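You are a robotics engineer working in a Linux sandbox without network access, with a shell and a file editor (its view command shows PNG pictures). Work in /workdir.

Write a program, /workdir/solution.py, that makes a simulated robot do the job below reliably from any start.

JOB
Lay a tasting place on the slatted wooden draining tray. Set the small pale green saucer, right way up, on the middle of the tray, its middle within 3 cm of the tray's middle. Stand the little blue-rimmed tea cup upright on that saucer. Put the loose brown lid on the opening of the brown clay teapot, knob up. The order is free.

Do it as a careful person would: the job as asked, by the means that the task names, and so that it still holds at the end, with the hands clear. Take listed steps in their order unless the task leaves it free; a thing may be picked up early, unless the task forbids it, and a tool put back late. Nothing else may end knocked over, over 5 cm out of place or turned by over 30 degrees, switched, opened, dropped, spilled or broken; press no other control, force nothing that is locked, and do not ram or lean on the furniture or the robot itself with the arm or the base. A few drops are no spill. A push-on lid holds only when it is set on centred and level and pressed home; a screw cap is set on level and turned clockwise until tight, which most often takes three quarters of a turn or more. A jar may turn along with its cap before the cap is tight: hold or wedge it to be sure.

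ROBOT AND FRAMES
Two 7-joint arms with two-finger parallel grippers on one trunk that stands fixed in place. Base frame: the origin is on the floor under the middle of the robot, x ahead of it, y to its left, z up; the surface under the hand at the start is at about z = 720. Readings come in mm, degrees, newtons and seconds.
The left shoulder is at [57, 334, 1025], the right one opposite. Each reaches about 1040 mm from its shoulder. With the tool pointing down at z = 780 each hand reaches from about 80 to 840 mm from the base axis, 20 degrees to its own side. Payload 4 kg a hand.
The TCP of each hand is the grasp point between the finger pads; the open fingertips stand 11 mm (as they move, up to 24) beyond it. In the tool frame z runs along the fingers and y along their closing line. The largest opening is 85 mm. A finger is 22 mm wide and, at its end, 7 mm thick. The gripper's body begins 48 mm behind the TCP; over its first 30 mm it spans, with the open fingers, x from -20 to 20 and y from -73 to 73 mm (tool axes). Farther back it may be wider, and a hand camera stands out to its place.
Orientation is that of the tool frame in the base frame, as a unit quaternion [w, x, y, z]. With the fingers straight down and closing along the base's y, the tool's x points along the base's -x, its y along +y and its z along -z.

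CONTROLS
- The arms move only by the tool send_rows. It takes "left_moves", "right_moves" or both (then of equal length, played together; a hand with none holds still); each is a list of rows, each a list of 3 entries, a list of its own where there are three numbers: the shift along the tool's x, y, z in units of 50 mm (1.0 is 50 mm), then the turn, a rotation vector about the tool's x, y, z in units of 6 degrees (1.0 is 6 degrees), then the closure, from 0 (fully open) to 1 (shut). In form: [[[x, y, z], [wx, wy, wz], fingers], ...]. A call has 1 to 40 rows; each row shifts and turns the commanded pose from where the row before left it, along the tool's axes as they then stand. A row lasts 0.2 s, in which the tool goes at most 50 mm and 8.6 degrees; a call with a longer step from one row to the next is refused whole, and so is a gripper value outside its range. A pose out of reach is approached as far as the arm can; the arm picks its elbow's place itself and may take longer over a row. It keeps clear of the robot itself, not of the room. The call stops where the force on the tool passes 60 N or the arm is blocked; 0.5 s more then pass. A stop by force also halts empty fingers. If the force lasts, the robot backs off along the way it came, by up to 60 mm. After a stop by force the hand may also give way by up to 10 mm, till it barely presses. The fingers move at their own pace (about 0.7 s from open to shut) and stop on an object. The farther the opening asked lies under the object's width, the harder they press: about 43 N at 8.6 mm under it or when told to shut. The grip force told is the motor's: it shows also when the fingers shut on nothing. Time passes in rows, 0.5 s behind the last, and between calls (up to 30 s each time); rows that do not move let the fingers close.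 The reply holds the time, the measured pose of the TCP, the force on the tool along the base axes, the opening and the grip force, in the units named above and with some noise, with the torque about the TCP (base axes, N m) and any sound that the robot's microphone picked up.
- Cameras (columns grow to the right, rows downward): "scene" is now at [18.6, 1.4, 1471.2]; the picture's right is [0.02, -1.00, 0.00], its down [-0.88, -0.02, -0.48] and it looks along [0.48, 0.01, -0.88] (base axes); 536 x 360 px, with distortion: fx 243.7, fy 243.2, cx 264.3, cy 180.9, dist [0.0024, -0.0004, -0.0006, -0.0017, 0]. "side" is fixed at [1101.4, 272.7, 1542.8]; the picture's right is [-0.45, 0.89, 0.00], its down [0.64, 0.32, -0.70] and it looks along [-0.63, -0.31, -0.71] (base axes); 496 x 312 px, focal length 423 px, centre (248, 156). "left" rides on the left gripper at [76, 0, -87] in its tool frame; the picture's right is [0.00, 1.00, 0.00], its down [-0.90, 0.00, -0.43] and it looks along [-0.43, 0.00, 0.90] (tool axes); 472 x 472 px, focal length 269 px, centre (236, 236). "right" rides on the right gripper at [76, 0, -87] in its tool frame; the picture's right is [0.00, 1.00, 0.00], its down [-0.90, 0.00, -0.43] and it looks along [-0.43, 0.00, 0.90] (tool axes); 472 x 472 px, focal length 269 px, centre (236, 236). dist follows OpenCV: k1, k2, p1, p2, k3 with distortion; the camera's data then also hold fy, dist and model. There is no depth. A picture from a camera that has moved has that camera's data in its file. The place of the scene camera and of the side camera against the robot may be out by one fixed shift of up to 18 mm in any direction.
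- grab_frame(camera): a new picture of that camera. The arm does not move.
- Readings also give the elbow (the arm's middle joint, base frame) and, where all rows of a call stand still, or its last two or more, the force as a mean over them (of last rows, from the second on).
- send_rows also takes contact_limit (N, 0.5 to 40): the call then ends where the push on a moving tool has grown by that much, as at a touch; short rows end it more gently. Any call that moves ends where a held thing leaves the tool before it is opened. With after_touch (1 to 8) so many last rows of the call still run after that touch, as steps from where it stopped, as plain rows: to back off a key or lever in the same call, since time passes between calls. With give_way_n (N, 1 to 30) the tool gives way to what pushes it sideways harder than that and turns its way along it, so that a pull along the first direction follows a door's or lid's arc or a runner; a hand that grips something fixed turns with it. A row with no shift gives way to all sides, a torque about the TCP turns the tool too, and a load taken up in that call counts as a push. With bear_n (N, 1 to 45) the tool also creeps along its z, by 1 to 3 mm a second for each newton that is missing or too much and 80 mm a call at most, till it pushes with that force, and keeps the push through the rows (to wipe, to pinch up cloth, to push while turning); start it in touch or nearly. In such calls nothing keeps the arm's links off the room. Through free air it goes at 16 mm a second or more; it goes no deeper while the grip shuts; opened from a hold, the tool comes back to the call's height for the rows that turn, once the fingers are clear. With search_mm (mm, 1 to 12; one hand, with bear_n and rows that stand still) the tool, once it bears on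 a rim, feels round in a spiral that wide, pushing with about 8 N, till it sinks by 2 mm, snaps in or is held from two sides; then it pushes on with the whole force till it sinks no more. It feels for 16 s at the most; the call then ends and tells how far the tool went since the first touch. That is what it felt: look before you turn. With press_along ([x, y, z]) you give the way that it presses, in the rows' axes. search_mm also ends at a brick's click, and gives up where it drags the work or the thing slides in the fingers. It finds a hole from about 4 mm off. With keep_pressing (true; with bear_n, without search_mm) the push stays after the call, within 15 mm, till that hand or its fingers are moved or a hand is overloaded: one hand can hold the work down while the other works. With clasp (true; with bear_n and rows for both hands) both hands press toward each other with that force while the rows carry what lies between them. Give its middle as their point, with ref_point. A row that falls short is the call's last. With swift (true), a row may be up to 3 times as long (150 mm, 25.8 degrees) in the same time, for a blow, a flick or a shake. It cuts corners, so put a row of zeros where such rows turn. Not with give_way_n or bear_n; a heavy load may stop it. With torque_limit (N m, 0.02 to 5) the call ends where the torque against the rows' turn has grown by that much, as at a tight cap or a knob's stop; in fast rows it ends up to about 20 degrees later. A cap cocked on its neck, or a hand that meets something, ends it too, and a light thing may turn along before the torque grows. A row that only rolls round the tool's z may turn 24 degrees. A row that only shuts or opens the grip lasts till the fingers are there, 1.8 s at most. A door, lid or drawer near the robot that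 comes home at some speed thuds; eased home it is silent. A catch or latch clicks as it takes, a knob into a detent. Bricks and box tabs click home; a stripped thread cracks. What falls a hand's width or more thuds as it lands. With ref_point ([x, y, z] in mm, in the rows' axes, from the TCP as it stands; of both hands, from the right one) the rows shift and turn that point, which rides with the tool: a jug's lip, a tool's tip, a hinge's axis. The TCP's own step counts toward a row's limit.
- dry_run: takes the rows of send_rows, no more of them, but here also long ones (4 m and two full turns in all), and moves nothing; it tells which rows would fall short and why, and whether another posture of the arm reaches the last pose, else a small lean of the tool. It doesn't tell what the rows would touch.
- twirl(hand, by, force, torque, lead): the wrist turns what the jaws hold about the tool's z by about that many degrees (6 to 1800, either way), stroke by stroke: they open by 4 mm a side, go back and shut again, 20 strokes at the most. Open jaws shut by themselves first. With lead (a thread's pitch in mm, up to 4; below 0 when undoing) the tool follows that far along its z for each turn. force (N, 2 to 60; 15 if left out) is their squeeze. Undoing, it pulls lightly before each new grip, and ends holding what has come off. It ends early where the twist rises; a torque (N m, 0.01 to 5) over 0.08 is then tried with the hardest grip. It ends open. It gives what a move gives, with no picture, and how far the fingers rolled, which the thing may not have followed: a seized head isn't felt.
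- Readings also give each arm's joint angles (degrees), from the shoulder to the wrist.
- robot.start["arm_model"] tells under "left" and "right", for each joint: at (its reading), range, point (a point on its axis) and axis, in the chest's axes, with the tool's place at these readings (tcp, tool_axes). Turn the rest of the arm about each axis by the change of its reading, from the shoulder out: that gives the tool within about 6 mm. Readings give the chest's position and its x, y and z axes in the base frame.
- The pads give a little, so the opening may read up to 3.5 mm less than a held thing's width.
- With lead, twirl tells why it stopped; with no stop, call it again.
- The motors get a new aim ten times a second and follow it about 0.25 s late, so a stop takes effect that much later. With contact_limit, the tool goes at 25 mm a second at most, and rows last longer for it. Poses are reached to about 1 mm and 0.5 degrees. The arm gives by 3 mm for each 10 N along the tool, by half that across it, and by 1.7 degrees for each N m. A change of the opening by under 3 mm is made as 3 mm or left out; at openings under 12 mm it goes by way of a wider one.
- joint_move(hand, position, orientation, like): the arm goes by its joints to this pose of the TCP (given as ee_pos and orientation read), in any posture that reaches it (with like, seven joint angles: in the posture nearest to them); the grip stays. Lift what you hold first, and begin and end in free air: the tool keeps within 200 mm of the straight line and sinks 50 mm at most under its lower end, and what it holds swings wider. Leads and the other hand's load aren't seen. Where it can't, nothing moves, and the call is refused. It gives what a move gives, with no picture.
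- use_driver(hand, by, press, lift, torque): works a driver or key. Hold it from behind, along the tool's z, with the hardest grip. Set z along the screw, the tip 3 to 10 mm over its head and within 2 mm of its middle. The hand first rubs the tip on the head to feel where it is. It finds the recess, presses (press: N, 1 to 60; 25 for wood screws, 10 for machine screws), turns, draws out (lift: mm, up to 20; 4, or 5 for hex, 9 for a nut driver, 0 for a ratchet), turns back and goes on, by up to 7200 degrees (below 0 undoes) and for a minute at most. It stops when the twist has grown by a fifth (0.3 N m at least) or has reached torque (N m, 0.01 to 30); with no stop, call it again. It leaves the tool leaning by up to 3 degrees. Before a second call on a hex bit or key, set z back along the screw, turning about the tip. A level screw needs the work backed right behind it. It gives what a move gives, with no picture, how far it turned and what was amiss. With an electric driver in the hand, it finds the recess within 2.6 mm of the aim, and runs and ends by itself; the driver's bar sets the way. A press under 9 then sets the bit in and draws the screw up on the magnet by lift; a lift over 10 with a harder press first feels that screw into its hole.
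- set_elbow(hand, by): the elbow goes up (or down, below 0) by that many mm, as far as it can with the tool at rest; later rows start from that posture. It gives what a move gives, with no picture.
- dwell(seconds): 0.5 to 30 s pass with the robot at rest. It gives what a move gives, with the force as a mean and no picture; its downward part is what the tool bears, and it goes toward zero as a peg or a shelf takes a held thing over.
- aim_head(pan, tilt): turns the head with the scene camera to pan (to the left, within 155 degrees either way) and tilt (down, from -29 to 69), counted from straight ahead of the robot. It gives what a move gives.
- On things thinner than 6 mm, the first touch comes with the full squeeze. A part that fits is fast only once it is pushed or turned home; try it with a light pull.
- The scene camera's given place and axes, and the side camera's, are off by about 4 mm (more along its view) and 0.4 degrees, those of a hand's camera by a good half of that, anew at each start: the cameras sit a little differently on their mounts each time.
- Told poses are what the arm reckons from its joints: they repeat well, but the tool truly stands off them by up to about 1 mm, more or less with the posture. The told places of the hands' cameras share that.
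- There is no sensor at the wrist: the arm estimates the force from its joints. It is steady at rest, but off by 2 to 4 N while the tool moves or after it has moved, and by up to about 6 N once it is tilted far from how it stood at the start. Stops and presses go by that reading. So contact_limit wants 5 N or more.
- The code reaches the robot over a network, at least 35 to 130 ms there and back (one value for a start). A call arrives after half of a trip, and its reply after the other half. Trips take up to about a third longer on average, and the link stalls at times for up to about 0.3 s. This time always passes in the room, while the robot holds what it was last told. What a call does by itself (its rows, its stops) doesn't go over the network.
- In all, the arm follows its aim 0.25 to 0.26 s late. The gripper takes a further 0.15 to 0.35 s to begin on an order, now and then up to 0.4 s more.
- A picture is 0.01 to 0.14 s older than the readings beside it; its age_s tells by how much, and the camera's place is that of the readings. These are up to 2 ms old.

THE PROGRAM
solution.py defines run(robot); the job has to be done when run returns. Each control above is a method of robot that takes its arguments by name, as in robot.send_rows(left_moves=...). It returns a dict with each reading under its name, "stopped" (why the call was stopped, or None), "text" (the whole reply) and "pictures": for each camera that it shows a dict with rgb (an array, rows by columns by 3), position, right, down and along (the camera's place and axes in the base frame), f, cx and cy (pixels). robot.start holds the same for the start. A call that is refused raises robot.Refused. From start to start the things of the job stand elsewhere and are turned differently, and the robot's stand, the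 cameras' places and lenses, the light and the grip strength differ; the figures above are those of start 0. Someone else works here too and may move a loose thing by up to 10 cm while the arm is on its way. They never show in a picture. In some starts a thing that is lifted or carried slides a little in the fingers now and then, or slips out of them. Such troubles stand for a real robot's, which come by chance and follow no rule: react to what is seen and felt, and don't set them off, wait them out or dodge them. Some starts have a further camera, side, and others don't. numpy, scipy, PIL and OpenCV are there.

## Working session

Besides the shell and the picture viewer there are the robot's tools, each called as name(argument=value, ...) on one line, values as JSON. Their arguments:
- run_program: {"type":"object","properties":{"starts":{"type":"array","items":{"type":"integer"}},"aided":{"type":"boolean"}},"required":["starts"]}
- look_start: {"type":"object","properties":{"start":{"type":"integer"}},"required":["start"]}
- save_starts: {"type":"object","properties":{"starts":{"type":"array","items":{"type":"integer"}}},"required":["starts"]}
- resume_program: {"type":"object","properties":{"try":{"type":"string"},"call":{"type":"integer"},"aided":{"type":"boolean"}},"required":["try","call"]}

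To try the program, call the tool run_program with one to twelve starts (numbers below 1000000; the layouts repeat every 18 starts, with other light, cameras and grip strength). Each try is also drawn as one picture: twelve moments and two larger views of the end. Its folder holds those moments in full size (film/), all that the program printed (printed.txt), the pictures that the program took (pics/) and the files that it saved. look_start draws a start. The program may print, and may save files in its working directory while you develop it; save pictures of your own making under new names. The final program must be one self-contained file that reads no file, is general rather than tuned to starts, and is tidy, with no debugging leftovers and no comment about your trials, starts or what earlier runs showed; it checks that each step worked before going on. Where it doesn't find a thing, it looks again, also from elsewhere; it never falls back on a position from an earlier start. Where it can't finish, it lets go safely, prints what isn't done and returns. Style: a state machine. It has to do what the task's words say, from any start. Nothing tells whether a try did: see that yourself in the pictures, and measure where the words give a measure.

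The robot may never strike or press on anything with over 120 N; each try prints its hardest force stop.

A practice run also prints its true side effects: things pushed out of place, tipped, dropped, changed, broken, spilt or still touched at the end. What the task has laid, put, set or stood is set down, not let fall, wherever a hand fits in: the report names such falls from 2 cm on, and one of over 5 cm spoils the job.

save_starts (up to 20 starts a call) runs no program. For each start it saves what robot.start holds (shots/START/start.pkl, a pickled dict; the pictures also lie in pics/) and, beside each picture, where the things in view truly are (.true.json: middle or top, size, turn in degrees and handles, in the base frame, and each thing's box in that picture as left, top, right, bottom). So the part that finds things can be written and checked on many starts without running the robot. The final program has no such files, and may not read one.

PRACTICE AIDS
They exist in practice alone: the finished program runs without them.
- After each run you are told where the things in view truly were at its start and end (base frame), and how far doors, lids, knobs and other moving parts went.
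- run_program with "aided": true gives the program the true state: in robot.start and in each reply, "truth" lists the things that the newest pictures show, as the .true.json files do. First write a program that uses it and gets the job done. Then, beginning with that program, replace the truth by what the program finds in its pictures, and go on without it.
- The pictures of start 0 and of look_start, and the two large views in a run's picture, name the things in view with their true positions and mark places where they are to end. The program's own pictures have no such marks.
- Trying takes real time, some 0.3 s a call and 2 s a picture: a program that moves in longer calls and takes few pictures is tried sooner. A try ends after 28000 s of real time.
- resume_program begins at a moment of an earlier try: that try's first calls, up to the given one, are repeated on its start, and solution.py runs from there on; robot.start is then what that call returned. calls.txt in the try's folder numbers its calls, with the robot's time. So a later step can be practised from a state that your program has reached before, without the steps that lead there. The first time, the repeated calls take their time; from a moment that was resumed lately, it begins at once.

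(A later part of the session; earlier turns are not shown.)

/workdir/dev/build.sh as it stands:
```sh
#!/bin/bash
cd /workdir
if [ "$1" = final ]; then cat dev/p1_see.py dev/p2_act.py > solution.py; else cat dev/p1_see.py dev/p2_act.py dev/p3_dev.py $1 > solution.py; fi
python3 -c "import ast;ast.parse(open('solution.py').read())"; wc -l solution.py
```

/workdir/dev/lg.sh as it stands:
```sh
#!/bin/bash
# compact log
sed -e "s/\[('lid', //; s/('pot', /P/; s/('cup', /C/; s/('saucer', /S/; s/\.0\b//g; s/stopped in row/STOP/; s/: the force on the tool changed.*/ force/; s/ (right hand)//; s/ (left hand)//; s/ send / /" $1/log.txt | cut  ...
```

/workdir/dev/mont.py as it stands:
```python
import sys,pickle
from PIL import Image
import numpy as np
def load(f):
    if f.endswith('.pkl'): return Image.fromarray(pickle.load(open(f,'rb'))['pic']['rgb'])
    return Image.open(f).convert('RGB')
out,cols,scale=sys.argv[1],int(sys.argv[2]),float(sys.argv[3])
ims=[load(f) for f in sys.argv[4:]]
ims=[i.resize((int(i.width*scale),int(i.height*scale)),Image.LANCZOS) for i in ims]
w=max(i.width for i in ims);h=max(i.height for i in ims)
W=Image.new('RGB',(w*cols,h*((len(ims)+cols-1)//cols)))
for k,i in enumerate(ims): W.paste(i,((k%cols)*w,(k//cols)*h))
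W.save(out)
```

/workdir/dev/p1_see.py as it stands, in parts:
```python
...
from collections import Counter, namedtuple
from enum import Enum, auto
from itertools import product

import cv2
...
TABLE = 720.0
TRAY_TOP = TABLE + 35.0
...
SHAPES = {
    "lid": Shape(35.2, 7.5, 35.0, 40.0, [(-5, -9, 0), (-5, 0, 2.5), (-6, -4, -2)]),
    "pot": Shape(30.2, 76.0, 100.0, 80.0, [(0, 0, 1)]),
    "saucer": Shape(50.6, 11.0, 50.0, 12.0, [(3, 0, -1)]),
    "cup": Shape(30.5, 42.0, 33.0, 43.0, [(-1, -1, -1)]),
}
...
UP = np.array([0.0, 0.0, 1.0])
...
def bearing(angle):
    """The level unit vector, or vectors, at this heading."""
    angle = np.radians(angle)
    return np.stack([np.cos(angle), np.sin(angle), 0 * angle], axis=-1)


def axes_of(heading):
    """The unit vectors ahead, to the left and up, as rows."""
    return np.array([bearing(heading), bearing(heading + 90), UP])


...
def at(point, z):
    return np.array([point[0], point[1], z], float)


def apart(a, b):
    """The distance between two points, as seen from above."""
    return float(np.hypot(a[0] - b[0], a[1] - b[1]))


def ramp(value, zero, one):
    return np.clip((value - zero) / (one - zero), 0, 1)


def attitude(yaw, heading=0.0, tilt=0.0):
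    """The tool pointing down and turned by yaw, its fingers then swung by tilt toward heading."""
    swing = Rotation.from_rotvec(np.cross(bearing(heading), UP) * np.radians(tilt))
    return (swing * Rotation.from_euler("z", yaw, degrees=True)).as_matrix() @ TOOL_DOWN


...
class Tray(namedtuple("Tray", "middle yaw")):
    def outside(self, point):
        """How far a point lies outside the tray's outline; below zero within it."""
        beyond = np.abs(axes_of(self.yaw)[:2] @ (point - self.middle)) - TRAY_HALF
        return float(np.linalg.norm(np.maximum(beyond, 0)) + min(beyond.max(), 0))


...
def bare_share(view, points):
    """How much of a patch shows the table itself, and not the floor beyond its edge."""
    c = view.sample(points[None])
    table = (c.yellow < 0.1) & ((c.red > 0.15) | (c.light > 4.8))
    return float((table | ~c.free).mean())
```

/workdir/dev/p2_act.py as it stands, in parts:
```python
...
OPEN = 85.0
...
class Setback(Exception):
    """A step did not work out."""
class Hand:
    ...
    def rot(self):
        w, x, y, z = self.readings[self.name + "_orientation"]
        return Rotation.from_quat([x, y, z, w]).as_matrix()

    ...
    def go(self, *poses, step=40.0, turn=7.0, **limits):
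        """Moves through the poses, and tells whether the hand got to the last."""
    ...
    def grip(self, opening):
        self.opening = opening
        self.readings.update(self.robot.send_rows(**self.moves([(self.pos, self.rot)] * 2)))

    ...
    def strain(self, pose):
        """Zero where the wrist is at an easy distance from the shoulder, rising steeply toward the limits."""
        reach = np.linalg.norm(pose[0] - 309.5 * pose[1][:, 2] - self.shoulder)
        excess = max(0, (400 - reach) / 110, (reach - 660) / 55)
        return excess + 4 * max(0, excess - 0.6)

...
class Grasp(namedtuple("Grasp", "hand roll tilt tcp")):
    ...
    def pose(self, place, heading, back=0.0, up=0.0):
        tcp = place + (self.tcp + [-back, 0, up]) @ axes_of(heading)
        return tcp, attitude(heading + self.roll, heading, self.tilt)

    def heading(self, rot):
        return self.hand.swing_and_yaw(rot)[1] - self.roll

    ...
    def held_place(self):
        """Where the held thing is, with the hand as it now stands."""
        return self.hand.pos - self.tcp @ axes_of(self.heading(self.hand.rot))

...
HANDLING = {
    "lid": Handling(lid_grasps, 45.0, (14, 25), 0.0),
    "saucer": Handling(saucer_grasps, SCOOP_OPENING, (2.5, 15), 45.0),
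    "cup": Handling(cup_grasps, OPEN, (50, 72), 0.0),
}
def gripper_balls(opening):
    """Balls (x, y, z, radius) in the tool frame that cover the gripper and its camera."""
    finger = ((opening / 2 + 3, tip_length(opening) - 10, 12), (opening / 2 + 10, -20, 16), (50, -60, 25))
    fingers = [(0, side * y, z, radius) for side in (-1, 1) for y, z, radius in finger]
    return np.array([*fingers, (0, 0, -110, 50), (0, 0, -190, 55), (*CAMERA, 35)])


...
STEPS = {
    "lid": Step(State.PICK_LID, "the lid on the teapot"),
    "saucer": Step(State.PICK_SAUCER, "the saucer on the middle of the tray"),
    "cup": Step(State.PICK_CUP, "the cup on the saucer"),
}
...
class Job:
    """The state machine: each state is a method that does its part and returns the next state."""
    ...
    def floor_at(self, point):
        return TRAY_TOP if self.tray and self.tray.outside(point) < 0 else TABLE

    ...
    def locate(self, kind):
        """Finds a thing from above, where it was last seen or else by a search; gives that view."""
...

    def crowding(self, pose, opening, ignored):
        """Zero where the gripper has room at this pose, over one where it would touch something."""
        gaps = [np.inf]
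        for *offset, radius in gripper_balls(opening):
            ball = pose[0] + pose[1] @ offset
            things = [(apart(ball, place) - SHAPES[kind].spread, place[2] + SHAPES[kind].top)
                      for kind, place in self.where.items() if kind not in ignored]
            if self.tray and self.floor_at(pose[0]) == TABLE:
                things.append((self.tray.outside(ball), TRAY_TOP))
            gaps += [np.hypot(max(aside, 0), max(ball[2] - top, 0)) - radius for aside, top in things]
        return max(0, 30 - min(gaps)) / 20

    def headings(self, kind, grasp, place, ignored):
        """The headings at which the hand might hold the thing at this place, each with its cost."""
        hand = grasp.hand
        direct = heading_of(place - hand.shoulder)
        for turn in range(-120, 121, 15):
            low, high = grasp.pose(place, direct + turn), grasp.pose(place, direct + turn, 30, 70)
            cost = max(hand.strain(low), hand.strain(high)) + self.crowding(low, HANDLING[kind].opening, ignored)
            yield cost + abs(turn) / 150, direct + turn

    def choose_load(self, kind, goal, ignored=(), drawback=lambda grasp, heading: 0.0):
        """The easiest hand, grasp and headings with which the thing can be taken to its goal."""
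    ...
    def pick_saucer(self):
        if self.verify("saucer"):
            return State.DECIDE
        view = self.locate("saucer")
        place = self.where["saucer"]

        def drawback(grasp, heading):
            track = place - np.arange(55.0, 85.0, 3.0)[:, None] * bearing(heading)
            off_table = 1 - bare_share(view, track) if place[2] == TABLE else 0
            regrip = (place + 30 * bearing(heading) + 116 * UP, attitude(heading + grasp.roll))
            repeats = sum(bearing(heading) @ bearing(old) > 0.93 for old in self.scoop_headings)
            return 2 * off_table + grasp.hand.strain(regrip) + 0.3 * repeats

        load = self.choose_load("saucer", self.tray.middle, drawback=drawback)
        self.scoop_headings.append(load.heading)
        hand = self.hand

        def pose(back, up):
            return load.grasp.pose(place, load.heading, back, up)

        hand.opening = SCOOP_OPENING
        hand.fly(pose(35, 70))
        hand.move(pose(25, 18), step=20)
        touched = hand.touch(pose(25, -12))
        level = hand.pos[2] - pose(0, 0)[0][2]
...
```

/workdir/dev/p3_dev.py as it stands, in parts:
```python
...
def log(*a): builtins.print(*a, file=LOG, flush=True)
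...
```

```bash
cd /workdir && python3 - <<'E'
p='dev/p2_act.py'; s=open(p).read()
old=s[s.index('    def crowding(self, pose, opening, ignored):'):s.index('    def headings(self, kind')]
new='''    def room(self, point, floor, ignored):
        """How far a point is from the nearest known thing that rises above that floor."""
        things = [(apart(point, place) - SHAPES[kind].spread, place[2] + SHAPES[kind].top)
                  for kind, place in self.where.items() if kind not in ignored]
        if self.tray and floor == TABLE:
            things.append((self.tray.outside(point), TRAY_TOP))
        return min((np.hypot(max(aside, 0), max(point[2] - top, 0)) for aside, top in things), default=np.inf)

    def crowding(self, pose, opening, ignored):
        """Zero where the gripper has room at this pose, over one where it would touch something."""
        gap = min(self.room(pose[0] + pose[1] @ offset, self.floor_at(pose[0]), ignored) - radius
                  for *offset, radius in gripper_balls(opening))
        return max(0, 30 - gap) / 20

    def scoop_drawback(self, view, grasp, heading):
        """The cost of a scoop: it wants even ground behind the saucer, and room ahead to stand it up."""
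        place, ahead = self.where["saucer"], bearing(heading)
        track = place - np.arange(55.0, 85.0, 3.0)[:, None] * ahead
        if place[2] == TABLE:
            uneven = 1 - bare_share(view, track)
        else:
            overhang = max(self.tray.outside(point) for point in (track[-1], place + 60 * ahead))
            uneven = ramp(overhang, -15, 10) + 0.3 * abs(ahead @ bearing(self.tray.yaw))
        standing = place + np.array([[60, -38, 10], [68, 0, 10], [60, 38, 10]]) @ axes_of(heading)
        cramped = sum(ramp(self.room(point, place[2], ["saucer"]), 10, 0) for point in standing)
        regrip = (place + 30 * ahead + 116 * UP, attitude(heading + grasp.roll))
        repeats = sum(ahead @ bearing(old) > 0.93 for old in self.scoop_headings)
        return 2 * (uneven + cramped) + grasp.hand.strain(regrip) + 0.3 * repeats

'''
s=s.replace(old,new)
old=s[s.index('        view = self.locate("saucer")\n'):s.index('        self.scoop_headings.append')]
new='''        view = self.locate("saucer")
        load = self.choose_load("saucer", self.tray.middle, drawback=partial(self.scoop_drawback, view))
'''
s=s.replace(old,new)
s=s.replace('''        self.scoop_headings.append(load.heading)
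        hand = self.hand
''','''        self.scoop_headings.append(load.heading)
        hand, place = self.hand, load.origin
''')
open(p,'w').write(s)
p='dev/p1_see.py'; s=open(p).read()
s=s.replace("from enum import Enum, auto\n","from enum import Enum, auto\nfrom functools import partial\n")
open(p,'w').write(s)
E
cat > dev/x_drop.py <<'E'


# dev: let go of the load part way, to try the recoveries
_carry = Job.carry
_DROPS = {'n': 0}
def _dropping(self, end, heading):
    kind, grasp, hand = self.load.kind, self.load.grasp, self.hand
    if kind != DROP_KIND or _DROPS['n'] >= DROP_COUNT or CUR['state'] == 'recover':
        return _carry(self, end, heading)
    _DROPS['n'] += 1
    rng = np.random.default_rng(int(self.robot.start['left_ee_pos'][0] * 10) + _DROPS['n'])
    start = grasp.held_place()
    way = grasp.way(start, grasp.heading(hand.rot), end, heading, 60)
    if DROP_AT == 'edge':
        d = rng.uniform(*DROP_RANGE)
        if self.tray.outside(start) < d:
            _DROPS['n'] -= 1
            return _carry(self, at(load_home(self), end[2]), self.load.heading) or (_ for _ in ()).throw(Setback('dev back'))
        point, angle = min(way, key=lambda w: abs(self.tray.outside(w[0]) - d))
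    else:
        point, angle = way[int(59 * rng.uniform(*DROP_RANGE))]
    tops = [p[2] + SHAPES[o].top for o, p in self.where.items() if o != kind and apart(point, p) < SHAPES[o].spread + 80]
    z = max([TRAY_TOP, *tops]) + 18 + HANDLING[kind].sag
    _carry(self, at(point, z), angle)
    log('DROP', kind, point, 'outside %.0f' % self.tray.outside(point))
    hand.grip(min(OPEN, hand.width + (45 if kind == 'saucer' else 25)))
    if kind == 'saucer':
        hand.go((hand.pos - 30 * hand.rot[:, 2], hand.rot), step=30)
    raise Setback('dev drop')
HOME = {}
def load_home(self): return HOME[self.load.kind]
_sv = Job.survey
def _survey(self):
    r = _sv(self); HOME.update(self.where); return r
Job.survey = _survey
Job.carry = _dropping
E
cat > dev/x_drop_saucer.py <<'E'

for _k in ('lid', 'cup'): del STEPS[_k]
MOST_TRIES = 4
DROP_KIND, DROP_COUNT, DROP_AT, DROP_RANGE = 'saucer', 1, 'edge', (-35, 25)
E
dev/build.sh "dev/x_drop.py dev/x_drop_saucer.py"
```

```text
1161 solution.py
```

run_program(starts=[212,213,214,215,216,217,218,219,220,221], aided=true)

```text
start 212: the program ran to its end; ended at 171 s after 79 calls; force stops 0; side effects: none; picture: runs/019_start212/film.png
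truly, at the start (base frame, mm): saucer middle [406.0, -314.0, 726.0], turned 122.0 degrees; slatted tea tray top top [700.0, -125.0, 755.0], turned -90.0 degrees; tea cup middle [389.0, -167.0, 741.0], turned 77.0 degrees; teapot lid middle [476.0, 94.0, 740.0], turned -179.0 degrees; clay teapot middle [581.0, 333.0, 760.0], turned -159.0 degrees; leaf dish middle [780.0, 245.0, 738.0], turned -90.0 degrees; slatted tea tray middle [700.0, -125.0, 737.0], turned -90.0 degrees
truly, at the end (base frame, mm): saucer middle [695.0, -131.0, 761.0], turned 93.0 degrees; slatted tea tray top top [700.0, -125.0, 755.0], turned -90.0 degrees; tea cup middle [389.0, -167.0, 741.0], turned 77.0 degrees; teapot lid middle [476.0, 94.0, 740.0], turned -179.0 degrees; clay teapot middle [581.0, 333.0, 760.0], turned -159.0 degrees; tea cloth middle [562.0, -621.0, 723.0], its own corners [[414.0, -500.0, 723.0], [438.0, -759.0, 724.0], [700.0, -739.0, 724.0], [676.0, -480.0, 726.0]], 100% lying open
PICK_SAUCER: the saucer is not where it was
LAY_SAUCER: dev drop

start 213: the program ran to its end; ended at 144 s after 66 calls; force stops 0; side effects: none; picture: runs/019_start213/film.png
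truly, at the start (base frame, mm): saucer middle [435.0, -173.0, 726.0], turned 2.0 degrees; slatted tea tray top top [640.0, -100.0, 755.0], turned -90.0 degrees; tea cup middle [379.0, -15.0, 741.0], turned -4.0 degrees; teapot lid middle [408.0, 81.0, 740.0], turned -107.0 degrees; clay teapot middle [540.0, 246.0, 760.0], turned 88.0 degrees; slatted tea tray middle [640.0, -100.0, 737.0], turned -90.0 degrees; leaf dish middle [720.0, 270.0, 738.0], turned -90.0 degrees
truly, at the end (base frame, mm): saucer middle [638.0, -106.0, 761.0], turned -24.0 degrees; slatted tea tray top top [640.0, -100.0, 755.0], turned -90.0 degrees; tea cup middle [379.0, -15.0, 741.0], turned -4.0 degrees; teapot lid middle [408.0, 81.0, 740.0], turned -107.0 degrees; clay teapot middle [540.0, 246.0, 760.0], turned 88.0 degrees; tea cloth middle [562.0, -621.0, 723.0], its own corners [[414.0, -500.0, 723.0], [438.0, -759.0, 724.0], [700.0, -738.0, 724.0], [676.0, -480.0, 726.0]], 100% lying open
LAY_SAUCER: dev drop

start 214: the program ran to its end; ended at 165 s after 87 calls; force stops 0; side effects: saucer was let fall 4 cm into its place; picture: runs/019_start214/film.png
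truly, at the start (base frame, mm): saucer middle [480.0, -278.0, 726.0], turned -138.0 degrees; slatted tea tray top top [710.0, -100.0, 755.0], turned -90.0 degrees; tea cup middle [491.0, 62.0, 741.0], turned 41.0 degrees; teapot lid middle [655.0, 183.0, 740.0], turned 114.0 degrees; clay teapot middle [723.0, 436.0, 760.0], turned -179.0 degrees; leaf dish middle [790.0, 270.0, 738.0], turned -90.0 degrees; slatted tea tray middle [710.0, -100.0, 737.0], turned -90.0 degrees
truly, at the end (base frame, mm): saucer middle [585.0, -372.0, 726.0], turned -127.0 degrees; slatted tea tray top top [710.0, -100.0, 755.0], turned -90.0 degrees; tea cup middle [491.0, 62.0, 741.0], turned 41.0 degrees; teapot lid middle [655.0, 183.0, 740.0], turned 114.0 degrees; clay teapot middle [723.0, 436.0, 760.0], turned -179.0 degrees; tea cloth middle [612.0, -621.0, 723.0], its own corners [[464.0, -500.0, 723.0], [488.0, -759.0, 724.0], [750.0, -738.0, 724.0], [726.0, -480.0, 726.0]], 100% lying open
PICK_SAUCER: the fingertip does not meet the table beside the saucer
LAY_SAUCER: dev drop
PICK_SAUCER: the saucer is not in the fingers
PICK_SAUCER: the saucer is not where it was
Not done: the saucer on the middle of the tray.

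start 215: the program ran to its end; ended at 181 s after 77 calls; force stops 0; side effects: none; picture: runs/019_start215/film.png
truly, at the start (base frame, mm): saucer middle [347.0, -373.0, 726.0], turned -61.0 degrees; slatted tea tray top top [587.0, -150.0, 755.0], turned -90.0 degrees; tea cup middle [376.0, -185.0, 741.0], turned 9.0 degrees; teapot lid middle [363.0, -11.0, 740.0], turned -152.0 degrees; clay teapot middle [383.0, 280.0, 760.0], turned -118.0 degrees; slop bowl middle [790.0, -550.0, 760.0], turned -90.0 degrees; slatted tea tray middle [587.0, -150.0, 737.0], turned -90.0 degrees; tea cloth middle [512.0, -671.0, 723.0], its own corners [[364.0, -550.0, 723.0], [388.0, -809.0, 724.0], [650.0, -789.0, 724.0], [626.0, -530.0, 726.0]], 100% lying open; leaf dish middle [667.0, 220.0, 738.0], turned -90.0 degrees
truly, at the end (base frame, mm): saucer middle [586.0, -161.0, 761.0], turned -71.0 degrees; slatted tea tray top top [587.0, -150.0, 755.0], turned -90.0 degrees; tea cup middle [376.0, -185.0, 741.0], turned 9.0 degrees; teapot lid middle [363.0, -11.0, 740.0], turned -152.0 degrees; clay teapot middle [383.0, 280.0, 760.0], turned -118.0 degrees; tea cloth middle [512.0, -671.0, 723.0], its own corners [[364.0, -550.0, 723.0], [388.0, -809.0, 724.0], [650.0, -789.0, 724.0], [626.0, -530.0, 726.0]], 100% lying open
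LAY_SAUCER: dev drop
PICK_SAUCER: the fingertip does not meet the table beside the saucer

start 216: the program ran to its end; ended at 126 s after 62 calls; force stops 0; side effects: none; picture: runs/019_start216/film.png
truly, at the start (base frame, mm): saucer middle [523.0, -409.0, 726.0], turned 74.0 degrees; slatted tea tray top top [772.0, -100.0, 755.0], turned -90.0 degrees; tea cup middle [529.0, 114.0, 741.0], turned 126.0 degrees; teapot lid middle [416.0, 117.0, 740.0], turned -5.0 degrees; clay teapot middle [547.0, 313.0, 760.0], turned 115.0 degrees; slatted tea tray middle [772.0, -100.0, 737.0], turned -90.0 degrees
truly, at the end (base frame, mm): saucer middle [765.0, -95.0, 761.0], turned 157.0 degrees; slatted tea tray top top [772.0, -100.0, 755.0], turned -90.0 degrees; tea cup middle [529.0, 114.0, 741.0], turned 126.0 degrees; teapot lid middle [416.0, 117.0, 740.0], turned -5.0 degrees; clay teapot middle [547.0, 313.0, 760.0], turned 115.0 degrees; tea cloth middle [562.0, -621.0, 723.0], its own corners [[414.0, -500.0, 723.0], [438.0, -759.0, 724.0], [700.0, -739.0, 724.0], [676.0, -480.0, 726.0]], 100% lying open
LAY_SAUCER: stopped in row 7 (right hand): the held thing left the tool; the commanded pose is now the measured one

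start 217: the program ran to its end; ended at 151 s after 68 calls; force stops 0; side effects: none; picture: runs/019_start217/film.png
truly, at the start (base frame, mm): saucer middle [414.0, -250.0, 726.0], turned -51.0 degrees; slatted tea tray top top [639.0, -50.0, 755.0], turned -90.0 degrees; tea cup middle [419.0, -85.0, 741.0], turned 68.0 degrees; teapot lid middle [417.0, 54.0, 740.0], turned 4.0 degrees; clay teapot middle [427.0, 332.0, 760.0], turned 90.0 degrees; slatted tea tray middle [639.0, -50.0, 737.0], turned -90.0 degrees; leaf dish middle [719.0, 320.0, 738.0], turned -90.0 degrees
truly, at the end (base frame, mm): saucer middle [637.0, -56.0, 761.0], turned -78.0 degrees; slatted tea tray top top [639.0, -50.0, 755.0], turned -90.0 degrees; tea cup middle [419.0, -85.0, 741.0], turned 68.0 degrees; teapot lid middle [417.0, 54.0, 740.0], turned 4.0 degrees; clay teapot middle [427.0, 332.0, 760.0], turned 90.0 degrees; tea cloth middle [562.0, -571.0, 723.0], its own corners [[414.0, -450.0, 723.0], [438.0, -709.0, 724.0], [700.0, -689.0, 724.0], [676.0, -430.0, 726.0]], 100% lying open
LAY_SAUCER: dev drop

start 218: the program ran to its end; ended at 134 s after 64 calls; force stops 0; side effects: none; picture: runs/019_start218/film.png
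truly, at the start (base frame, mm): saucer middle [578.0, -127.0, 726.0], turned 7.0 degrees; slatted tea tray top top [826.0, -50.0, 755.0], turned -90.0 degrees; tea cup middle [496.0, 95.0, 741.0], turned -144.0 degrees; teapot lid middle [602.0, 102.0, 740.0], turned -10.0 degrees; clay teapot middle [485.0, 355.0, 760.0], turned 159.0 degrees; slatted tea tray middle [826.0, -50.0, 737.0], turned -90.0 degrees
truly, at the end (base frame, mm): saucer middle [826.0, -39.0, 761.0], turned -20.0 degrees; slatted tea tray top top [826.0, -50.0, 755.0], turned -90.0 degrees; tea cup middle [496.0, 95.0, 741.0], turned -144.0 degrees; teapot lid middle [602.0, 102.0, 740.0], turned -10.0 degrees; clay teapot middle [485.0, 355.0, 760.0], turned 159.0 degrees; tea cloth middle [612.0, -571.0, 723.0], its own corners [[464.0, -450.0, 723.0], [488.0, -709.0, 724.0], [750.0, -689.0, 724.0], [726.0, -430.0, 726.0]], 100% lying open
LAY_SAUCER: dev drop

start 219: the program ran to its end; ended at 160 s after 78 calls; force stops 0; side effects: none; picture: runs/019_start219/film.png
truly, at the start (base frame, mm): saucer middle [449.0, -335.0, 726.0], turned 99.0 degrees; slatted tea tray top top [700.0, -231.0, 755.0], turned -90.0 degrees; tea cup middle [471.0, -452.0, 741.0], turned 96.0 degrees; teapot lid middle [471.0, -75.0, 740.0], turned 10.0 degrees; clay teapot middle [495.0, 321.0, 760.0], turned -94.0 degrees; leaf dish middle [780.0, 139.0, 738.0], turned -90.0 degrees; tea cloth middle [562.0, -671.0, 723.0], its own corners [[414.0, -550.0, 723.0], [438.0, -809.0, 724.0], [700.0, -789.0, 724.0], [676.0, -530.0, 726.0]], 100% lying open; slatted tea tray middle [700.0, -231.0, 737.0], turned -90.0 degrees
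truly, at the end (base frame, mm): saucer middle [695.0, -236.0, 761.0], turned 66.0 degrees; slatted tea tray top top [700.0, -231.0, 755.0], turned -90.0 degrees; tea cup middle [471.0, -452.0, 741.0], turned 96.0 degrees; teapot lid middle [471.0, -75.0, 740.0], turned 10.0 degrees; clay teapot middle [495.0, 321.0, 760.0], turned -94.0 degrees; tea cloth middle [562.0, -671.0, 723.0], its own corners [[414.0, -550.0, 723.0], [438.0, -809.0, 724.0], [700.0, -789.0, 724.0], [676.0, -530.0, 726.0]], 100% lying open
PICK_SAUCER: the saucer is not in the fingers
LAY_SAUCER: dev drop

start 220: the program ran to its end; ended at 159 s after 80 calls; force stops 0; side effects: none; picture: runs/019_start220/film.png
truly, at the start (base frame, mm): saucer middle [638.0, -403.0, 726.0], turned 28.0 degrees; slatted tea tray top top [746.0, -100.0, 755.0], turned -90.0 degrees; tea cup middle [406.0, -122.0, 741.0], turned -158.0 degrees; teapot lid middle [429.0, 46.0, 740.0], turned 83.0 degrees; clay teapot middle [608.0, 341.0, 760.0], turned -139.0 degrees; leaf dish middle [826.0, 270.0, 738.0], turned -90.0 degrees; slatted tea tray middle [746.0, -100.0, 737.0], turned -90.0 degrees
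truly, at the end (base frame, mm): saucer middle [738.0, -106.0, 761.0], turned 11.0 degrees; slatted tea tray top top [744.0, -94.0, 755.0], turned -91.0 degrees; tea cup middle [406.0, -122.0, 741.0], turned -158.0 degrees; teapot lid middle [429.0, 46.0, 740.0], turned 83.0 degrees; clay teapot middle [608.0, 341.0, 760.0], turned -139.0 degrees; tea cloth middle [562.0, -621.0, 723.0], its own corners [[414.0, -500.0, 723.0], [438.0, -759.0, 724.0], [700.0, -739.0, 724.0], [676.0, -480.0, 726.0]], 100% lying open
LAY_SAUCER: dev drop
PICK_SAUCER: the fingertip does not meet the table beside the saucer
PICK_SAUCER: the saucer is not where it was

start 221: the program ran to its end; ended at 141 s after 64 calls; force stops 0; side effects: none; picture: runs/019_start221/film.png
truly, at the start (base frame, mm): saucer middle [412.0, -270.0, 726.0], turned 61.0 degrees; slatted tea tray top top [700.0, 6.0, 755.0], turned -90.0 degrees; tea cup middle [509.0, -49.0, 741.0], turned -172.0 degrees; teapot lid middle [490.0, 217.0, 740.0], turned -26.0 degrees; clay teapot middle [441.0, 396.0, 760.0], turned 152.0 degrees; slatted tea tray middle [700.0, 6.0, 737.0], turned -90.0 degrees; leaf dish middle [780.0, 376.0, 738.0], turned -90.0 degrees
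truly, at the end (base frame, mm): saucer middle [696.0, 5.0, 761.0], turned -2.0 degrees; slatted tea tray top top [700.0, 6.0, 755.0], turned -90.0 degrees; tea cup middle [509.0, -49.0, 741.0], turned -172.0 degrees; teapot lid middle [490.0, 217.0, 740.0], turned -26.0 degrees; clay teapot middle [441.0, 396.0, 760.0], turned 152.0 degrees; tea cloth middle [562.0, -571.0, 723.0], its own corners [[414.0, -450.0, 723.0], [438.0, -709.0, 724.0], [700.0, -689.0, 724.0], [676.0, -430.0, 726.0]], 100% lying open
LAY_SAUCER: dev drop
```

```bash
cd /workdir && for s in 212 213 214 215 216 217 218 219 220 221; do echo == $s; dev/lg.sh runs/019_start$s 170 | awk '/STATE pick_saucer/{f=1} f' | grep  "DROP\|SPOT\|LOAD\|PRINT" | cut -c1-110; done
```

```text
== 212
  SPOT saucer False [ 408.2 -310.7  720. ] ([406, -314, 726], 0) 
  SPOT saucer True [ 406.3 -314.6  720. ] ([406, -314, 726], 0) 
  LOAD saucer right roll -90 tilt 50 hd 78 63
PRINT PICK_SAUCER: the saucer is not where it was
  SPOT saucer False [ 406.3 -314.6  720. ] ([480, -369, 726], 0) 
  SPOT saucer True [ 481.  -368.4  720. ] ([480, -369, 726], 0) 
  SPOT saucer True [ 480.6 -366.8  720. ] ([480, -369, 726], 0) 
  LOAD saucer right roll -90 tilt 50 hd 56 63
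DROP saucer [ 559.2 -277.8  774. ] outside 1
PRINT LAY_SAUCER: dev drop
  SPOT saucer True [ 511.4 -289.2  720. ] ([510, -292, 726], 0) 
  SPOT saucer True [ 511.3 -289.4  720. ] ([510, -292, 726], 0) 
  LOAD saucer right roll -90 tilt 50 hd 96 48
  SPOT saucer True [ 695.5 -129.   755. ] ([695, -131, 761], 0) 
  SPOT saucer True [ 695.4 -129.1  755. ] ([695, -131, 761], 0) 
== 213
  SPOT saucer False [ 437.6 -174.2  720. ] ([435, -173, 726], 0) 
  SPOT saucer True [ 436.9 -172.8  720. ] ([435, -173, 726], 0) 
  LOAD saucer right roll -90 tilt 50 hd 83 82
DROP saucer [ 501.4 -137.   773.8] outside 4
PRINT LAY_SAUCER: dev drop
  SPOT saucer True [ 452.4 -153.1  720. ] ([450, -152, 726], 0) 
  SPOT saucer True [ 451.4 -154.7  720. ] ([450, -152, 726], 0) 
  LOAD saucer right roll -90 tilt 50 hd 84 67
  SPOT saucer True [ 640.6 -106.4  755. ] ([638, -106, 761], 0) 
  SPOT saucer True [ 640.8 -106.7  755. ] ([638, -106, 761], 0) 
== 214
  SPOT saucer False [ 478.1 -275.8  720. ] ([480, -278, 726], 0) 
  SPOT saucer True [ 479.9 -276.1  720. ] ([480, -278, 726], 0) 
  LOAD saucer right roll -90 tilt 50 hd 83 35
PRINT PICK_SAUCER: the fingertip does not meet the table beside the saucer
  SPOT saucer False [ 479.9 -276.1  720. ] ([509, -377, 726], 0) 
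  SPOT saucer True [ 508.8 -374.6  720. ] ([509, -377, 726], 0) 
  SPOT saucer True [ 508.6 -375.5  720. ] ([509, -377, 726], 0) 
  LOAD saucer right roll -90 tilt 50 hd 55 50
DROP saucer [ 590.4 -263.1  776.5] outside -20
PRINT LAY_SAUCER: dev drop
  SPOT saucer True [ 579.7 -274.6  755. ] ([581, -276, 761], 0) 
  LOAD saucer right roll -90 tilt 50 hd -84 5
PRINT PICK_SAUCER: the saucer is not in the fingers
  SPOT saucer True [ 584.2 -370.5  720. ] ([585, -372, 726], 0) 
  SPOT saucer True [ 584.4 -371.1  720. ] ([585, -372, 726], 0) 
  LOAD saucer right roll -90 tilt 50 hd -49 -10
PRINT PICK_SAUCER: the saucer is not where it was
PRINT Not done: the saucer on the middle of the tray.
== 215
  SPOT saucer False [ 349.3 -370.8  720. ] ([347, -373, 726], 0) 
  SPOT saucer True [ 347.4 -371.5  720. ] ([347, -373, 726], 0) 
  LOAD saucer right roll -90 tilt 50 hd 83 79
DROP saucer [ 425.7 -286.8  774.2] outside 19
PRINT LAY_SAUCER: dev drop
  SPOT saucer True [ 395.1 -306.5  720. ] ([395, -308, 726], 0) 
  LOAD saucer right roll -90 tilt 50 hd 95 64
PRINT PICK_SAUCER: the fingertip does not meet the table beside the saucer
  SPOT saucer True [ 364.6 -365.1  720. ] ([364, -367, 726], 0) 
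  SPOT saucer True [ 364.5 -365.4  720. ] ([364, -367, 726], 0) 
  LOAD saucer right roll -90 tilt 50 hd 84 64
  SPOT saucer True [ 588.  -158.6  755. ] ([586, -161, 761], 0) 
  SPOT saucer True [ 588.  -158.9  755. ] ([586, -161, 761], 0) 
== 216
  SPOT saucer False [ 524.7 -399.3  720. ] ([523, -409, 726], 0) 
  SPOT saucer True [ 522.5 -405.2  720. ] ([523, -409, 726], 0) 
  LOAD saucer right roll -90 tilt 50 hd 51 49
PRINT LAY_SAUCER: STOP 7: the held thing left the tool; the commanded pose is now the measured one
  SPOT saucer True [ 515.5 -411.7  720. ] ([516, -416, 726], 0) 
  LOAD saucer right roll -90 tilt 50 hd -70 4
  SPOT saucer True [764.2 -91.3 755. ] ([765, -95, 761], 0) 
  SPOT saucer True [764.6 -91.5 755. ] ([765, -95, 761], 0) 
== 217
  SPOT saucer False [ 415.7 -250.1  720. ] ([414, -250, 726], 0) 
  SPOT saucer True [ 415.7 -250.5  720. ] ([414, -250, 726], 0) 
  LOAD saucer right roll -90 tilt 50 hd 88 56
DROP saucer [ 484.  -175.2  773.3] outside 16
PRINT LAY_SAUCER: dev drop
  SPOT saucer True [ 450.3 -226.5  720. ] ([448, -226, 726], 0) 
  SPOT saucer True [ 449.9 -226.5  720. ] ([448, -226, 726], 0) 
  LOAD saucer right roll -90 tilt 50 hd 90 56
  SPOT saucer True [637.5 -56.1 755. ] ([637, -56, 761], 0) 
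  SPOT saucer True [637.6 -55.9 755. ] ([637, -56, 761], 0) 
== 218
  SPOT saucer False [ 578.9 -129.   720. ] ([578, -127, 726], 0) 
  SPOT saucer True [ 581.1 -128.2  720. ] ([578, -127, 726], 0) 
  LOAD saucer right roll -90 tilt 50 hd -24 20
DROP saucer [ 673.5 -108.5  774.5] outside 16
PRINT LAY_SAUCER: dev drop
  SPOT saucer True [ 637.9 -100.9  720. ] ([635, -100, 726], 0) 
  LOAD saucer right roll -90 tilt 50 hd 82 20
  SPOT saucer True [829.7 -39.4 755. ] ([826, -39, 761], 0) 
  SPOT saucer True [829.6 -39.4 755. ] ([826, -39, 761], 0) 
== 219
  SPOT saucer False [ 449.4 -332.6  720. ] ([449, -335, 726], 0) 
  SPOT saucer True [ 450.6 -334.9  720. ] ([449, -335, 726], 0) 
  LOAD saucer right roll -90 tilt 50 hd -75 -21
PRINT PICK_SAUCER: the saucer is not in the fingers
  SPOT saucer True [ 448.5 -334.4  720. ] ([449, -337, 726], 0) 
  LOAD saucer right roll -90 tilt 50 hd -75 -21
DROP saucer [ 583.  -288.6  786. ] outside -23
PRINT LAY_SAUCER: dev drop
  SPOT saucer True [ 573.2 -279.1  755. ] ([572, -281, 761], 0) 
  LOAD saucer right roll -90 tilt 50 hd 96 39
  SPOT saucer True [ 695.7 -233.6  755. ] ([695, -236, 761], 0) 
  SPOT saucer True [ 695.6 -233.6  755. ] ([695, -236, 761], 0) 
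== 220
  SPOT saucer False [ 637.  -400.4  720. ] ([638, -403, 726], 0) 
  SPOT saucer True [ 639.7 -401.6  720. ] ([638, -403, 726], 0) 
  LOAD saucer right roll -90 tilt 50 hd 38 34
DROP saucer [ 672.8 -334.   765.4] outside 19
PRINT LAY_SAUCER: dev drop
  SPOT saucer True [ 665.4 -370.3  720. ] ([664, -372, 726], 0) 
  LOAD saucer right roll -90 tilt 50 hd -33 4
PRINT PICK_SAUCER: the fingertip does not meet the table beside the saucer
  SPOT saucer True [ 665.1 -369.3  720. ] ([664, -372, 726], 0) 
  LOAD saucer right roll -90 tilt 50 hd -33 4
PRINT PICK_SAUCER: the saucer is not where it was
  SPOT saucer True [ 665.5 -369.7  720. ] ([664, -372, 726], 0) 
  LOAD saucer right roll -90 tilt 50 hd 42 19
  SPOT saucer True [ 739.8 -104.6  755. ] ([738, -106, 761], 0) 
  SPOT saucer True [ 739.6 -104.6  755. ] ([738, -106, 761], 0) 
== 221
  SPOT saucer False [ 413.8 -266.5  720. ] ([412, -270, 726], 0) 
  SPOT saucer True [ 414.8 -269.3  720. ] ([412, -270, 726], 0) 
  LOAD saucer right roll -90 tilt 50 hd 85 58
DROP saucer [ 582.4 -100.   789.2] outside -17
PRINT LAY_SAUCER: dev drop
  SPOT saucer True [ 576.9 -114.3  755. ] ([575, -117, 761], 0) 
  LOAD saucer right roll -90 tilt 50 hd 83 43
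  SPOT saucer True [697.6   8.7 755. ] ([696, 5, 761], 0) 
  SPOT saucer True [697.5   8.8 755. ] ([696, 5, 761], 0) 
```

```bash
cd /workdir && for s in 214 215 220; do echo == $s; dev/lg.sh runs/019_start$s 170 | awk '/DROP/{f=1} f' | grep -v "VERIFY\|STATE\|TRAY" | sed 's/PIC \([0-9]*\) \([^ ]*\) .*S(/PIC \2 /' | cut -c1-120 | head -48; done
```

```text
== 214
DROP saucer [ 590.4 -263.1  776.5] outside -20
  55 right t112 [560.9, -300.4, 847.3] F [1.9, 0.3, -1.3] w 56.1 n 2 
  56 right t113 [546.9, -318.8, 866.8] F [2.3, 0.8, -1] w 56.1 n 1 
PRINT LAY_SAUCER: dev drop
  57 right t115 [528.1, -343.5, 892.7] F [1.4, 1.7, -0.1] w 56.1 n 5 
  58 right t121 [558.5, -263, 944] F [0.8, 1.2, -0.5] w 85.1 n 24 
  PIC 15_pick_saucer.pkl [581, -276, 761], 0))]
  SPOT saucer True [ 579.7 -274.6  755. ] ([581, -276, 761], 0) 
  LOAD saucer right roll -90 tilt 50 hd -84 5
  61 right t125 [569.8, -191.5, 853.3] F [1.4, -0.7, -0.2] w 19.6 n 10 
  62 right t126 [571.6, -202.8, 801.7] F [0.1, -1.4, 0.8] w 19.6 n 3 
  63 right t130 [571.7, -201.6, 782.8] F [0.8, -2.1, 1.7] w 19.1 n 16 STOP 13 force
  64 right t130 [571.6, -201.8, 782.9] F [0.3, -0.3, 2.8] w 19.6 n 1 
  PIC 16_pick_saucer.pkl [581, -276, 761], 0))]
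  66 right t133 [575.3, -232.9, 783.3] F [0.1, 0, -0.5] w 19.6 n 11 
  67 right t135 [574.8, -233.4, 783.8] F [0.2, -0.6, 1.8] w 6.4 n 2 
  69 right t138 [584.3, -314.6, 871.1] F [0.2, 0.9, -1.8] w 4.4 n 13 
  70 right t140 [584.6, -315.7, 860.1] F [0.6, 1, -1.5] w 4.4 n 6 
  71 right t141 [584.6, -315.4, 860.1] F [0.7, 1, -0.8] w 14.1 n 2 
  72 right t143 [583.1, -315.6, 841.5] F [-1, 0.3, -1.7] w 14.1 n 5 
  73 right t144 [584, -315.9, 842.1] F [-0.9, 0.6, -1.8] w 0 n 2 
PRINT PICK_SAUCER: the saucer is not in the fingers
  74 right t146 [584, -315.9, 842.2] F [-0.9, 0.5, -1.7] w 20 n 2 
  75 right t147 [583.7, -315.9, 882.8] F [0.3, 1, -2.7] w 20 n 4 
  76 right t149 [547.3, -274, 943.1] F [1.3, 0.5, -0.5] w 85.1 n 6 
  PIC 17_pick_saucer.pkl [585, -372, 726], 0))]
  SPOT saucer True [ 584.2 -370.5  720. ] ([585, -372, 726], 0) 
  78 right t151 [551.7, -371, 909.3] F [1.1, 0.4, -0.5] w 85.1 n 5 
  PIC 18_pick_saucer.pkl [585, -372, 726], 0))]
  SPOT saucer True [ 584.4 -371.1  720. ] ([585, -372, 726], 0) 
  LOAD saucer right roll -90 tilt 50 hd -49 -10
  81 right t155 [530.1, -307.9, 818.7] F [1.5, 0.3, 0.2] w 20 n 12 
  82 right t156 [536.9, -316.9, 766.6] F [0.5, -1.2, 1.5] w 20 n 3 
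  83 right t159 [536.3, -315.8, 748.1] F [0.8, -1.1, 1] w 20 n 15 STOP 12 force
  84 right t160 [537.2, -317.1, 748.1] F [1.1, -0.6, -0.2] w 20 n 1 
  PIC 19_pick_saucer.pkl [585, -372, 726], 0))]
PRINT PICK_SAUCER: the saucer is not where it was
  86 right t162 [516.4, -293.8, 774.4] F [0.2, -1, 0.3] w 20 n 5 
  87 right t165 [420.2, -468, 1040.5] F [2.3, -0.5, -0.9] w 20 n 13 
PRINT Not done: the saucer on the middle of the tray.
CPU 5.671333258
== 215
DROP saucer [ 425.7 -286.8  774.2] outside 19
  34 right t76 [418.7, -333.2, 847] F [1.6, 0.1, 0.9] w 55.9 n 2 
  35 right t77 [415.7, -357, 866.6] F [1.3, 1.8, 0.1] w 55.9 n 2 
PRINT LAY_SAUCER: dev drop
  36 right t78 [410.7, -387.3, 891.9] F [1.9, 1.5, 0.9] w 55.9 n 4 
  37 right t84 [420.1, -469.8, 1039.4] F [0.8, -0.5, 0.2] w 55.9 n 28 
  38 left t89 [393.7, -286.2, 908.3] F [-0.6, 2.5, 0.6] w 85.1 n 22 
  PIC 07_pick_saucer.pkl [395, -308, 726], 0))]
  SPOT saucer True [ 395.1 -306.5  720. ] ([395, -308, 726], 0) 
  40 left t95 [422.8, 469.4, 1041.5] F [-0.5, 0.5, -0.4] w 85.1 n 22 
  LOAD saucer right roll -90 tilt 50 hd 95 64
  42 right t102 [401.9, -388.8, 818] F [0.8, 0.1, 1.9] w 20 n 31 
  43 right t104 [401.3, -379.1, 766] F [0.8, -1.1, 1.1] w 20 n 3 
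  44 right t106 [401.9, -379.7, 759.2] F [1.7, -1, 3] w 19.6 n 15 STOP 7 force
PRINT PICK_SAUCER: the fingertip does not meet the table beside the saucer
  45 right t107 [404, -410.5, 784.5] F [0.4, -0.3, 0.1] w 20 n 4 
  46 right t114 [419.2, -469.7, 1039.3] F [1.2, 0.8, 0.6] w 20 n 32 
  47 left t119 [363.1, -306, 908.5] F [-2.3, 1.2, 0.2] w 85.1 n 22 
  PIC 08_pick_saucer.pkl [364, -367, 726], 0))]
  SPOT saucer True [ 364.6 -365.1  720. ] ([364, -367, 726], 0) 
  49 left t121 [337.3, -349.8, 910] F [-2.5, 1.8, -0.7] w 85.1 n 7 
  PIC 09_pick_saucer.pkl [364, -367, 726], 0))]
  SPOT saucer True [ 364.5 -365.4  720. ] ([364, -367, 726], 0) 
  51 left t127 [417, 471.2, 1040.2] F [-1.8, 0.7, 0.5] w 85.1 n 23 
  LOAD saucer right roll -90 tilt 50 hd 84 64
  53 right t133 [355.6, -448.1, 817.9] F [1.9, -0.7, 0.9] w 20 n 29 
  54 right t134 [357.1, -437.5, 767.3] F [2.1, 0, 2.1] w 20 n 3 
  55 right t138 [357.4, -438.8, 747.9] F [2.3, -0.2, 3] w 19.6 n 16 STOP 13 force
  56 right t138 [356.8, -438.3, 748] F [3.2, -2, 2.6] w 19.6 n 1 
  PIC 10_pick_saucer.pkl [364, -367, 726], 0))]
  58 right t141 [359.5, -407.2, 748.2] F [1.8, -2.3, 0.4] w 20 n 11 
  59 right t143 [359.9, -407, 749.2] F [1.6, -1.8, 1.4] w 6.4 n 2 
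  61 right t146 [368, -325.3, 835.8] F [0.5, -1.1, 0.4] w 4.4 n 14 
  62 right t147 [367.9, -325.3, 835.2] F [0.6, 0.1, 1.2] w 4.4 n 5 STOP 2 force
  63 right t149 [367.9, -325.3, 835.2] F [0.2, 0.2, 0.6] w 14 n 2 
  64 right t150 [367.2, -324.3, 816.7] F [0, 1.1, 1.9] w 14 n 5 
  65 right t152 [367.2, -324.3, 816.7] F [0, 0.9, 1.9] w 10.8 n 2 
  66 right t155 [360.6, -392.8, 784.1] F [1.3, 0, -0.4] w 10.8 n 13 
  67 right t157 [360.6, -392.5, 846.3] F [1.3, 0.5, -0.4] w 10.8 n 7 
  68 right t160 [565.1, -192.9, 843.9] F [1.4, -1.2, -0.3] w 10.8 n 12 
  69 right t166 [564.1, -194.6, 793.7] F [2, -0.1, 1.6] w 10.8 n 30 STOP 29 force
  70 right t167 [564.1, -194.6, 793.7] F [1.8, -0.4, 1.3] w 20 n 2 
  71 right t169 [549.9, -225.6, 785] F [2.6, 1, 0.3] w 20 n 8 
  72 right t171 [549, -226, 845.8] F [1.9, 0.4, -1] w 20 n 4 
  73 right t176 [428.1, -149.9, 1034.9] F [1.4, 0.7, 0.3] w 85.1 n 26 
  PIC 11_lay_saucer.pkl [586, -161, 761], 0))]
  SPOT saucer True [ 588.  -158.6  755. ] ([586, -161, 761], 0) 
  75 right t178 [432.5, -145.1, 1033.4] F [1, 0.3, 0.9] w 85.1 n 3 
== 220
DROP saucer [ 672.8 -334.   765.4] outside 19
  34 right t71 [635.7, -362.2, 846.6] F [-2.5, -1.3, -2.3] w 56.3 n 2 
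  35 right t72 [617, -376.1, 866.1] F [-2.4, -0.6, -2] w 56.3 n 1 
PRINT LAY_SAUCER: dev drop
  36 right t74 [592.9, -395.5, 891.4] F [-1.8, -1.5, -1.7] w 56.3 n 5 
  37 right t79 [642.2, -333, 909.3] F [-0.6, -1.2, -1.8] w 85 n 21 
  PIC 07_pick_saucer.pkl [664, -372, 726], 0))]
  SPOT saucer True [ 665.4 -370.3  720. ] ([664, -372, 726], 0) 
  LOAD saucer right roll -90 tilt 50 hd -33 4
  40 right t83 [596.4, -325.1, 818] F [0.5, -0.4, -2] w 19.6 n 13 
  41 right t85 [603.9, -332.3, 768.1] F [0.5, -2.5, 3.2] w 19.2 n 3 
  42 right t86 [603.4, -331.8, 765.3] F [-1.1, -0.6, -1.9] w 19.6 n 16 STOP 2 force
PRINT PICK_SAUCER: the fingertip does not meet the table beside the saucer
  43 right t87 [578.8, -313.2, 791.3] F [1.2, 0.9, -1.9] w 19.6 n 4 
  44 right t90 [633.9, -370.7, 909.7] F [-1.2, 0.5, -1] w 84.7 n 14 
  PIC 08_pick_saucer.pkl [664, -372, 726], 0))]
  SPOT saucer True [ 665.1 -369.3  720. ] ([664, -372, 726], 0) 
  LOAD saucer right roll -90 tilt 50 hd -33 4
  47 right t95 [595.4, -323.2, 818.3] F [1.1, 0.7, -1.2] w 19.6 n 13 
  48 right t96 [604.7, -329.8, 767.1] F [0.4, 0.6, -0.7] w 19.6 n 3 
  49 right t100 [603.4, -329.4, 747.5] F [1.1, -0.7, 0.3] w 19.6 n 16 STOP 13 force
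  50 right t101 [603.9, -329.7, 747.6] F [0.6, -1, -0.9] w 19.6 n 1 
  PIC 09_pick_saucer.pkl [664, -372, 726], 0))]
PRINT PICK_SAUCER: the saucer is not where it was
  52 right t102 [578.6, -312.2, 773.6] F [1.6, -0.5, -1.1] w 19.6 n 4 
  53 right t106 [634.5, -369.7, 908.9] F [-0.2, 0.2, -1.5] w 85 n 14 
  PIC 10_pick_saucer.pkl [664, -372, 726], 0))]
  SPOT saucer True [ 665.5 -369.7  720. ] ([664, -372, 726], 0) 
  LOAD saucer right roll -90 tilt 50 hd 42 19
  56 right t112 [603.1, -423.4, 819] F [-1.6, -1.7, -1.7] w 20.3 n 23 
  57 right t113 [611.1, -418.2, 766.1] F [-2.3, -0.5, -1.3] w 20.3 n 3 
  58 right t116 [610.9, -418, 748.5] F [-1.9, -0.3, 0.2] w 20.3 n 15 STOP 12 force
  59 right t117 [611.8, -418.3, 748.6] F [-2.6, -0.7, -0.3] w 20.3 n 1 
  PIC 11_pick_saucer.pkl [664, -372, 726], 0))]
  61 right t120 [633, -397.3, 748.2] F [-2.1, -0.4, -1.5] w 20.3 n 10 
  62 right t121 [633.6, -398.3, 751.5] F [-2.7, -1.3, 1.7] w 7.7 n 2 
  64 right t125 [697, -343.5, 836.6] F [-0.6, -3.7, 0.2] w 5.2 n 14 
  65 right t127 [696.3, -343.7, 834.7] F [0.2, -2.2, -0.8] w 5.2 n 5 STOP 5 force
  66 right t128 [696.5, -341.5, 834.3] F [-1.5, -0.5, -0.8] w 14 n 2 
  67 right t129 [695.9, -344.5, 816.2] F [-0.1, -0.6, -0.5] w 14 n 5 
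  68 right t131 [696.4, -344.3, 816.4] F [-0.8, -1.1, -0.8] w 11.9 n 2 
  69 right t134 [645.2, -387.9, 783.4] F [-2, -1.2, -2.3] w 11.9 n 14 
  70 right t136 [644.5, -388.6, 846.6] F [-2.8, -0.3, -3.2] w 11.9 n 7 
  71 right t139 [699.8, -109.7, 842.2] F [-0.8, -1.2, -3.5] w 11.9 n 11 
  72 right t144 [699.7, -110, 812.4] F [-1.7, 0, -1.6] w 11.5 n 29 STOP 19 force
  73 right t145 [699.6, -110, 812.2] F [-1.8, -0.1, -1.3] w 20.3 n 2 
  74 right t148 [667, -121.9, 785.6] F [-0.7, 0, -1.1] w 20.3 n 11 
  75 right t149 [666.9, -121.3, 845.6] F [-0.9, -0.7, -2.2] w 20.3 n 4 
```

```bash
cd /workdir && python3 dev/mont.py /tmp/m.png 3 0.8 runs/019_start214/19_pick_saucer.pkl runs/019_start220/09_pick_saucer.pkl runs/019_start220/08_pick_saucer.pkl runs/019_start214/15_pick_saucer.pkl runs/019_start214/16_pick_saucer.pkl runs/019_start220/11_pick_saucer.pkl
```

```text
(no output)
```

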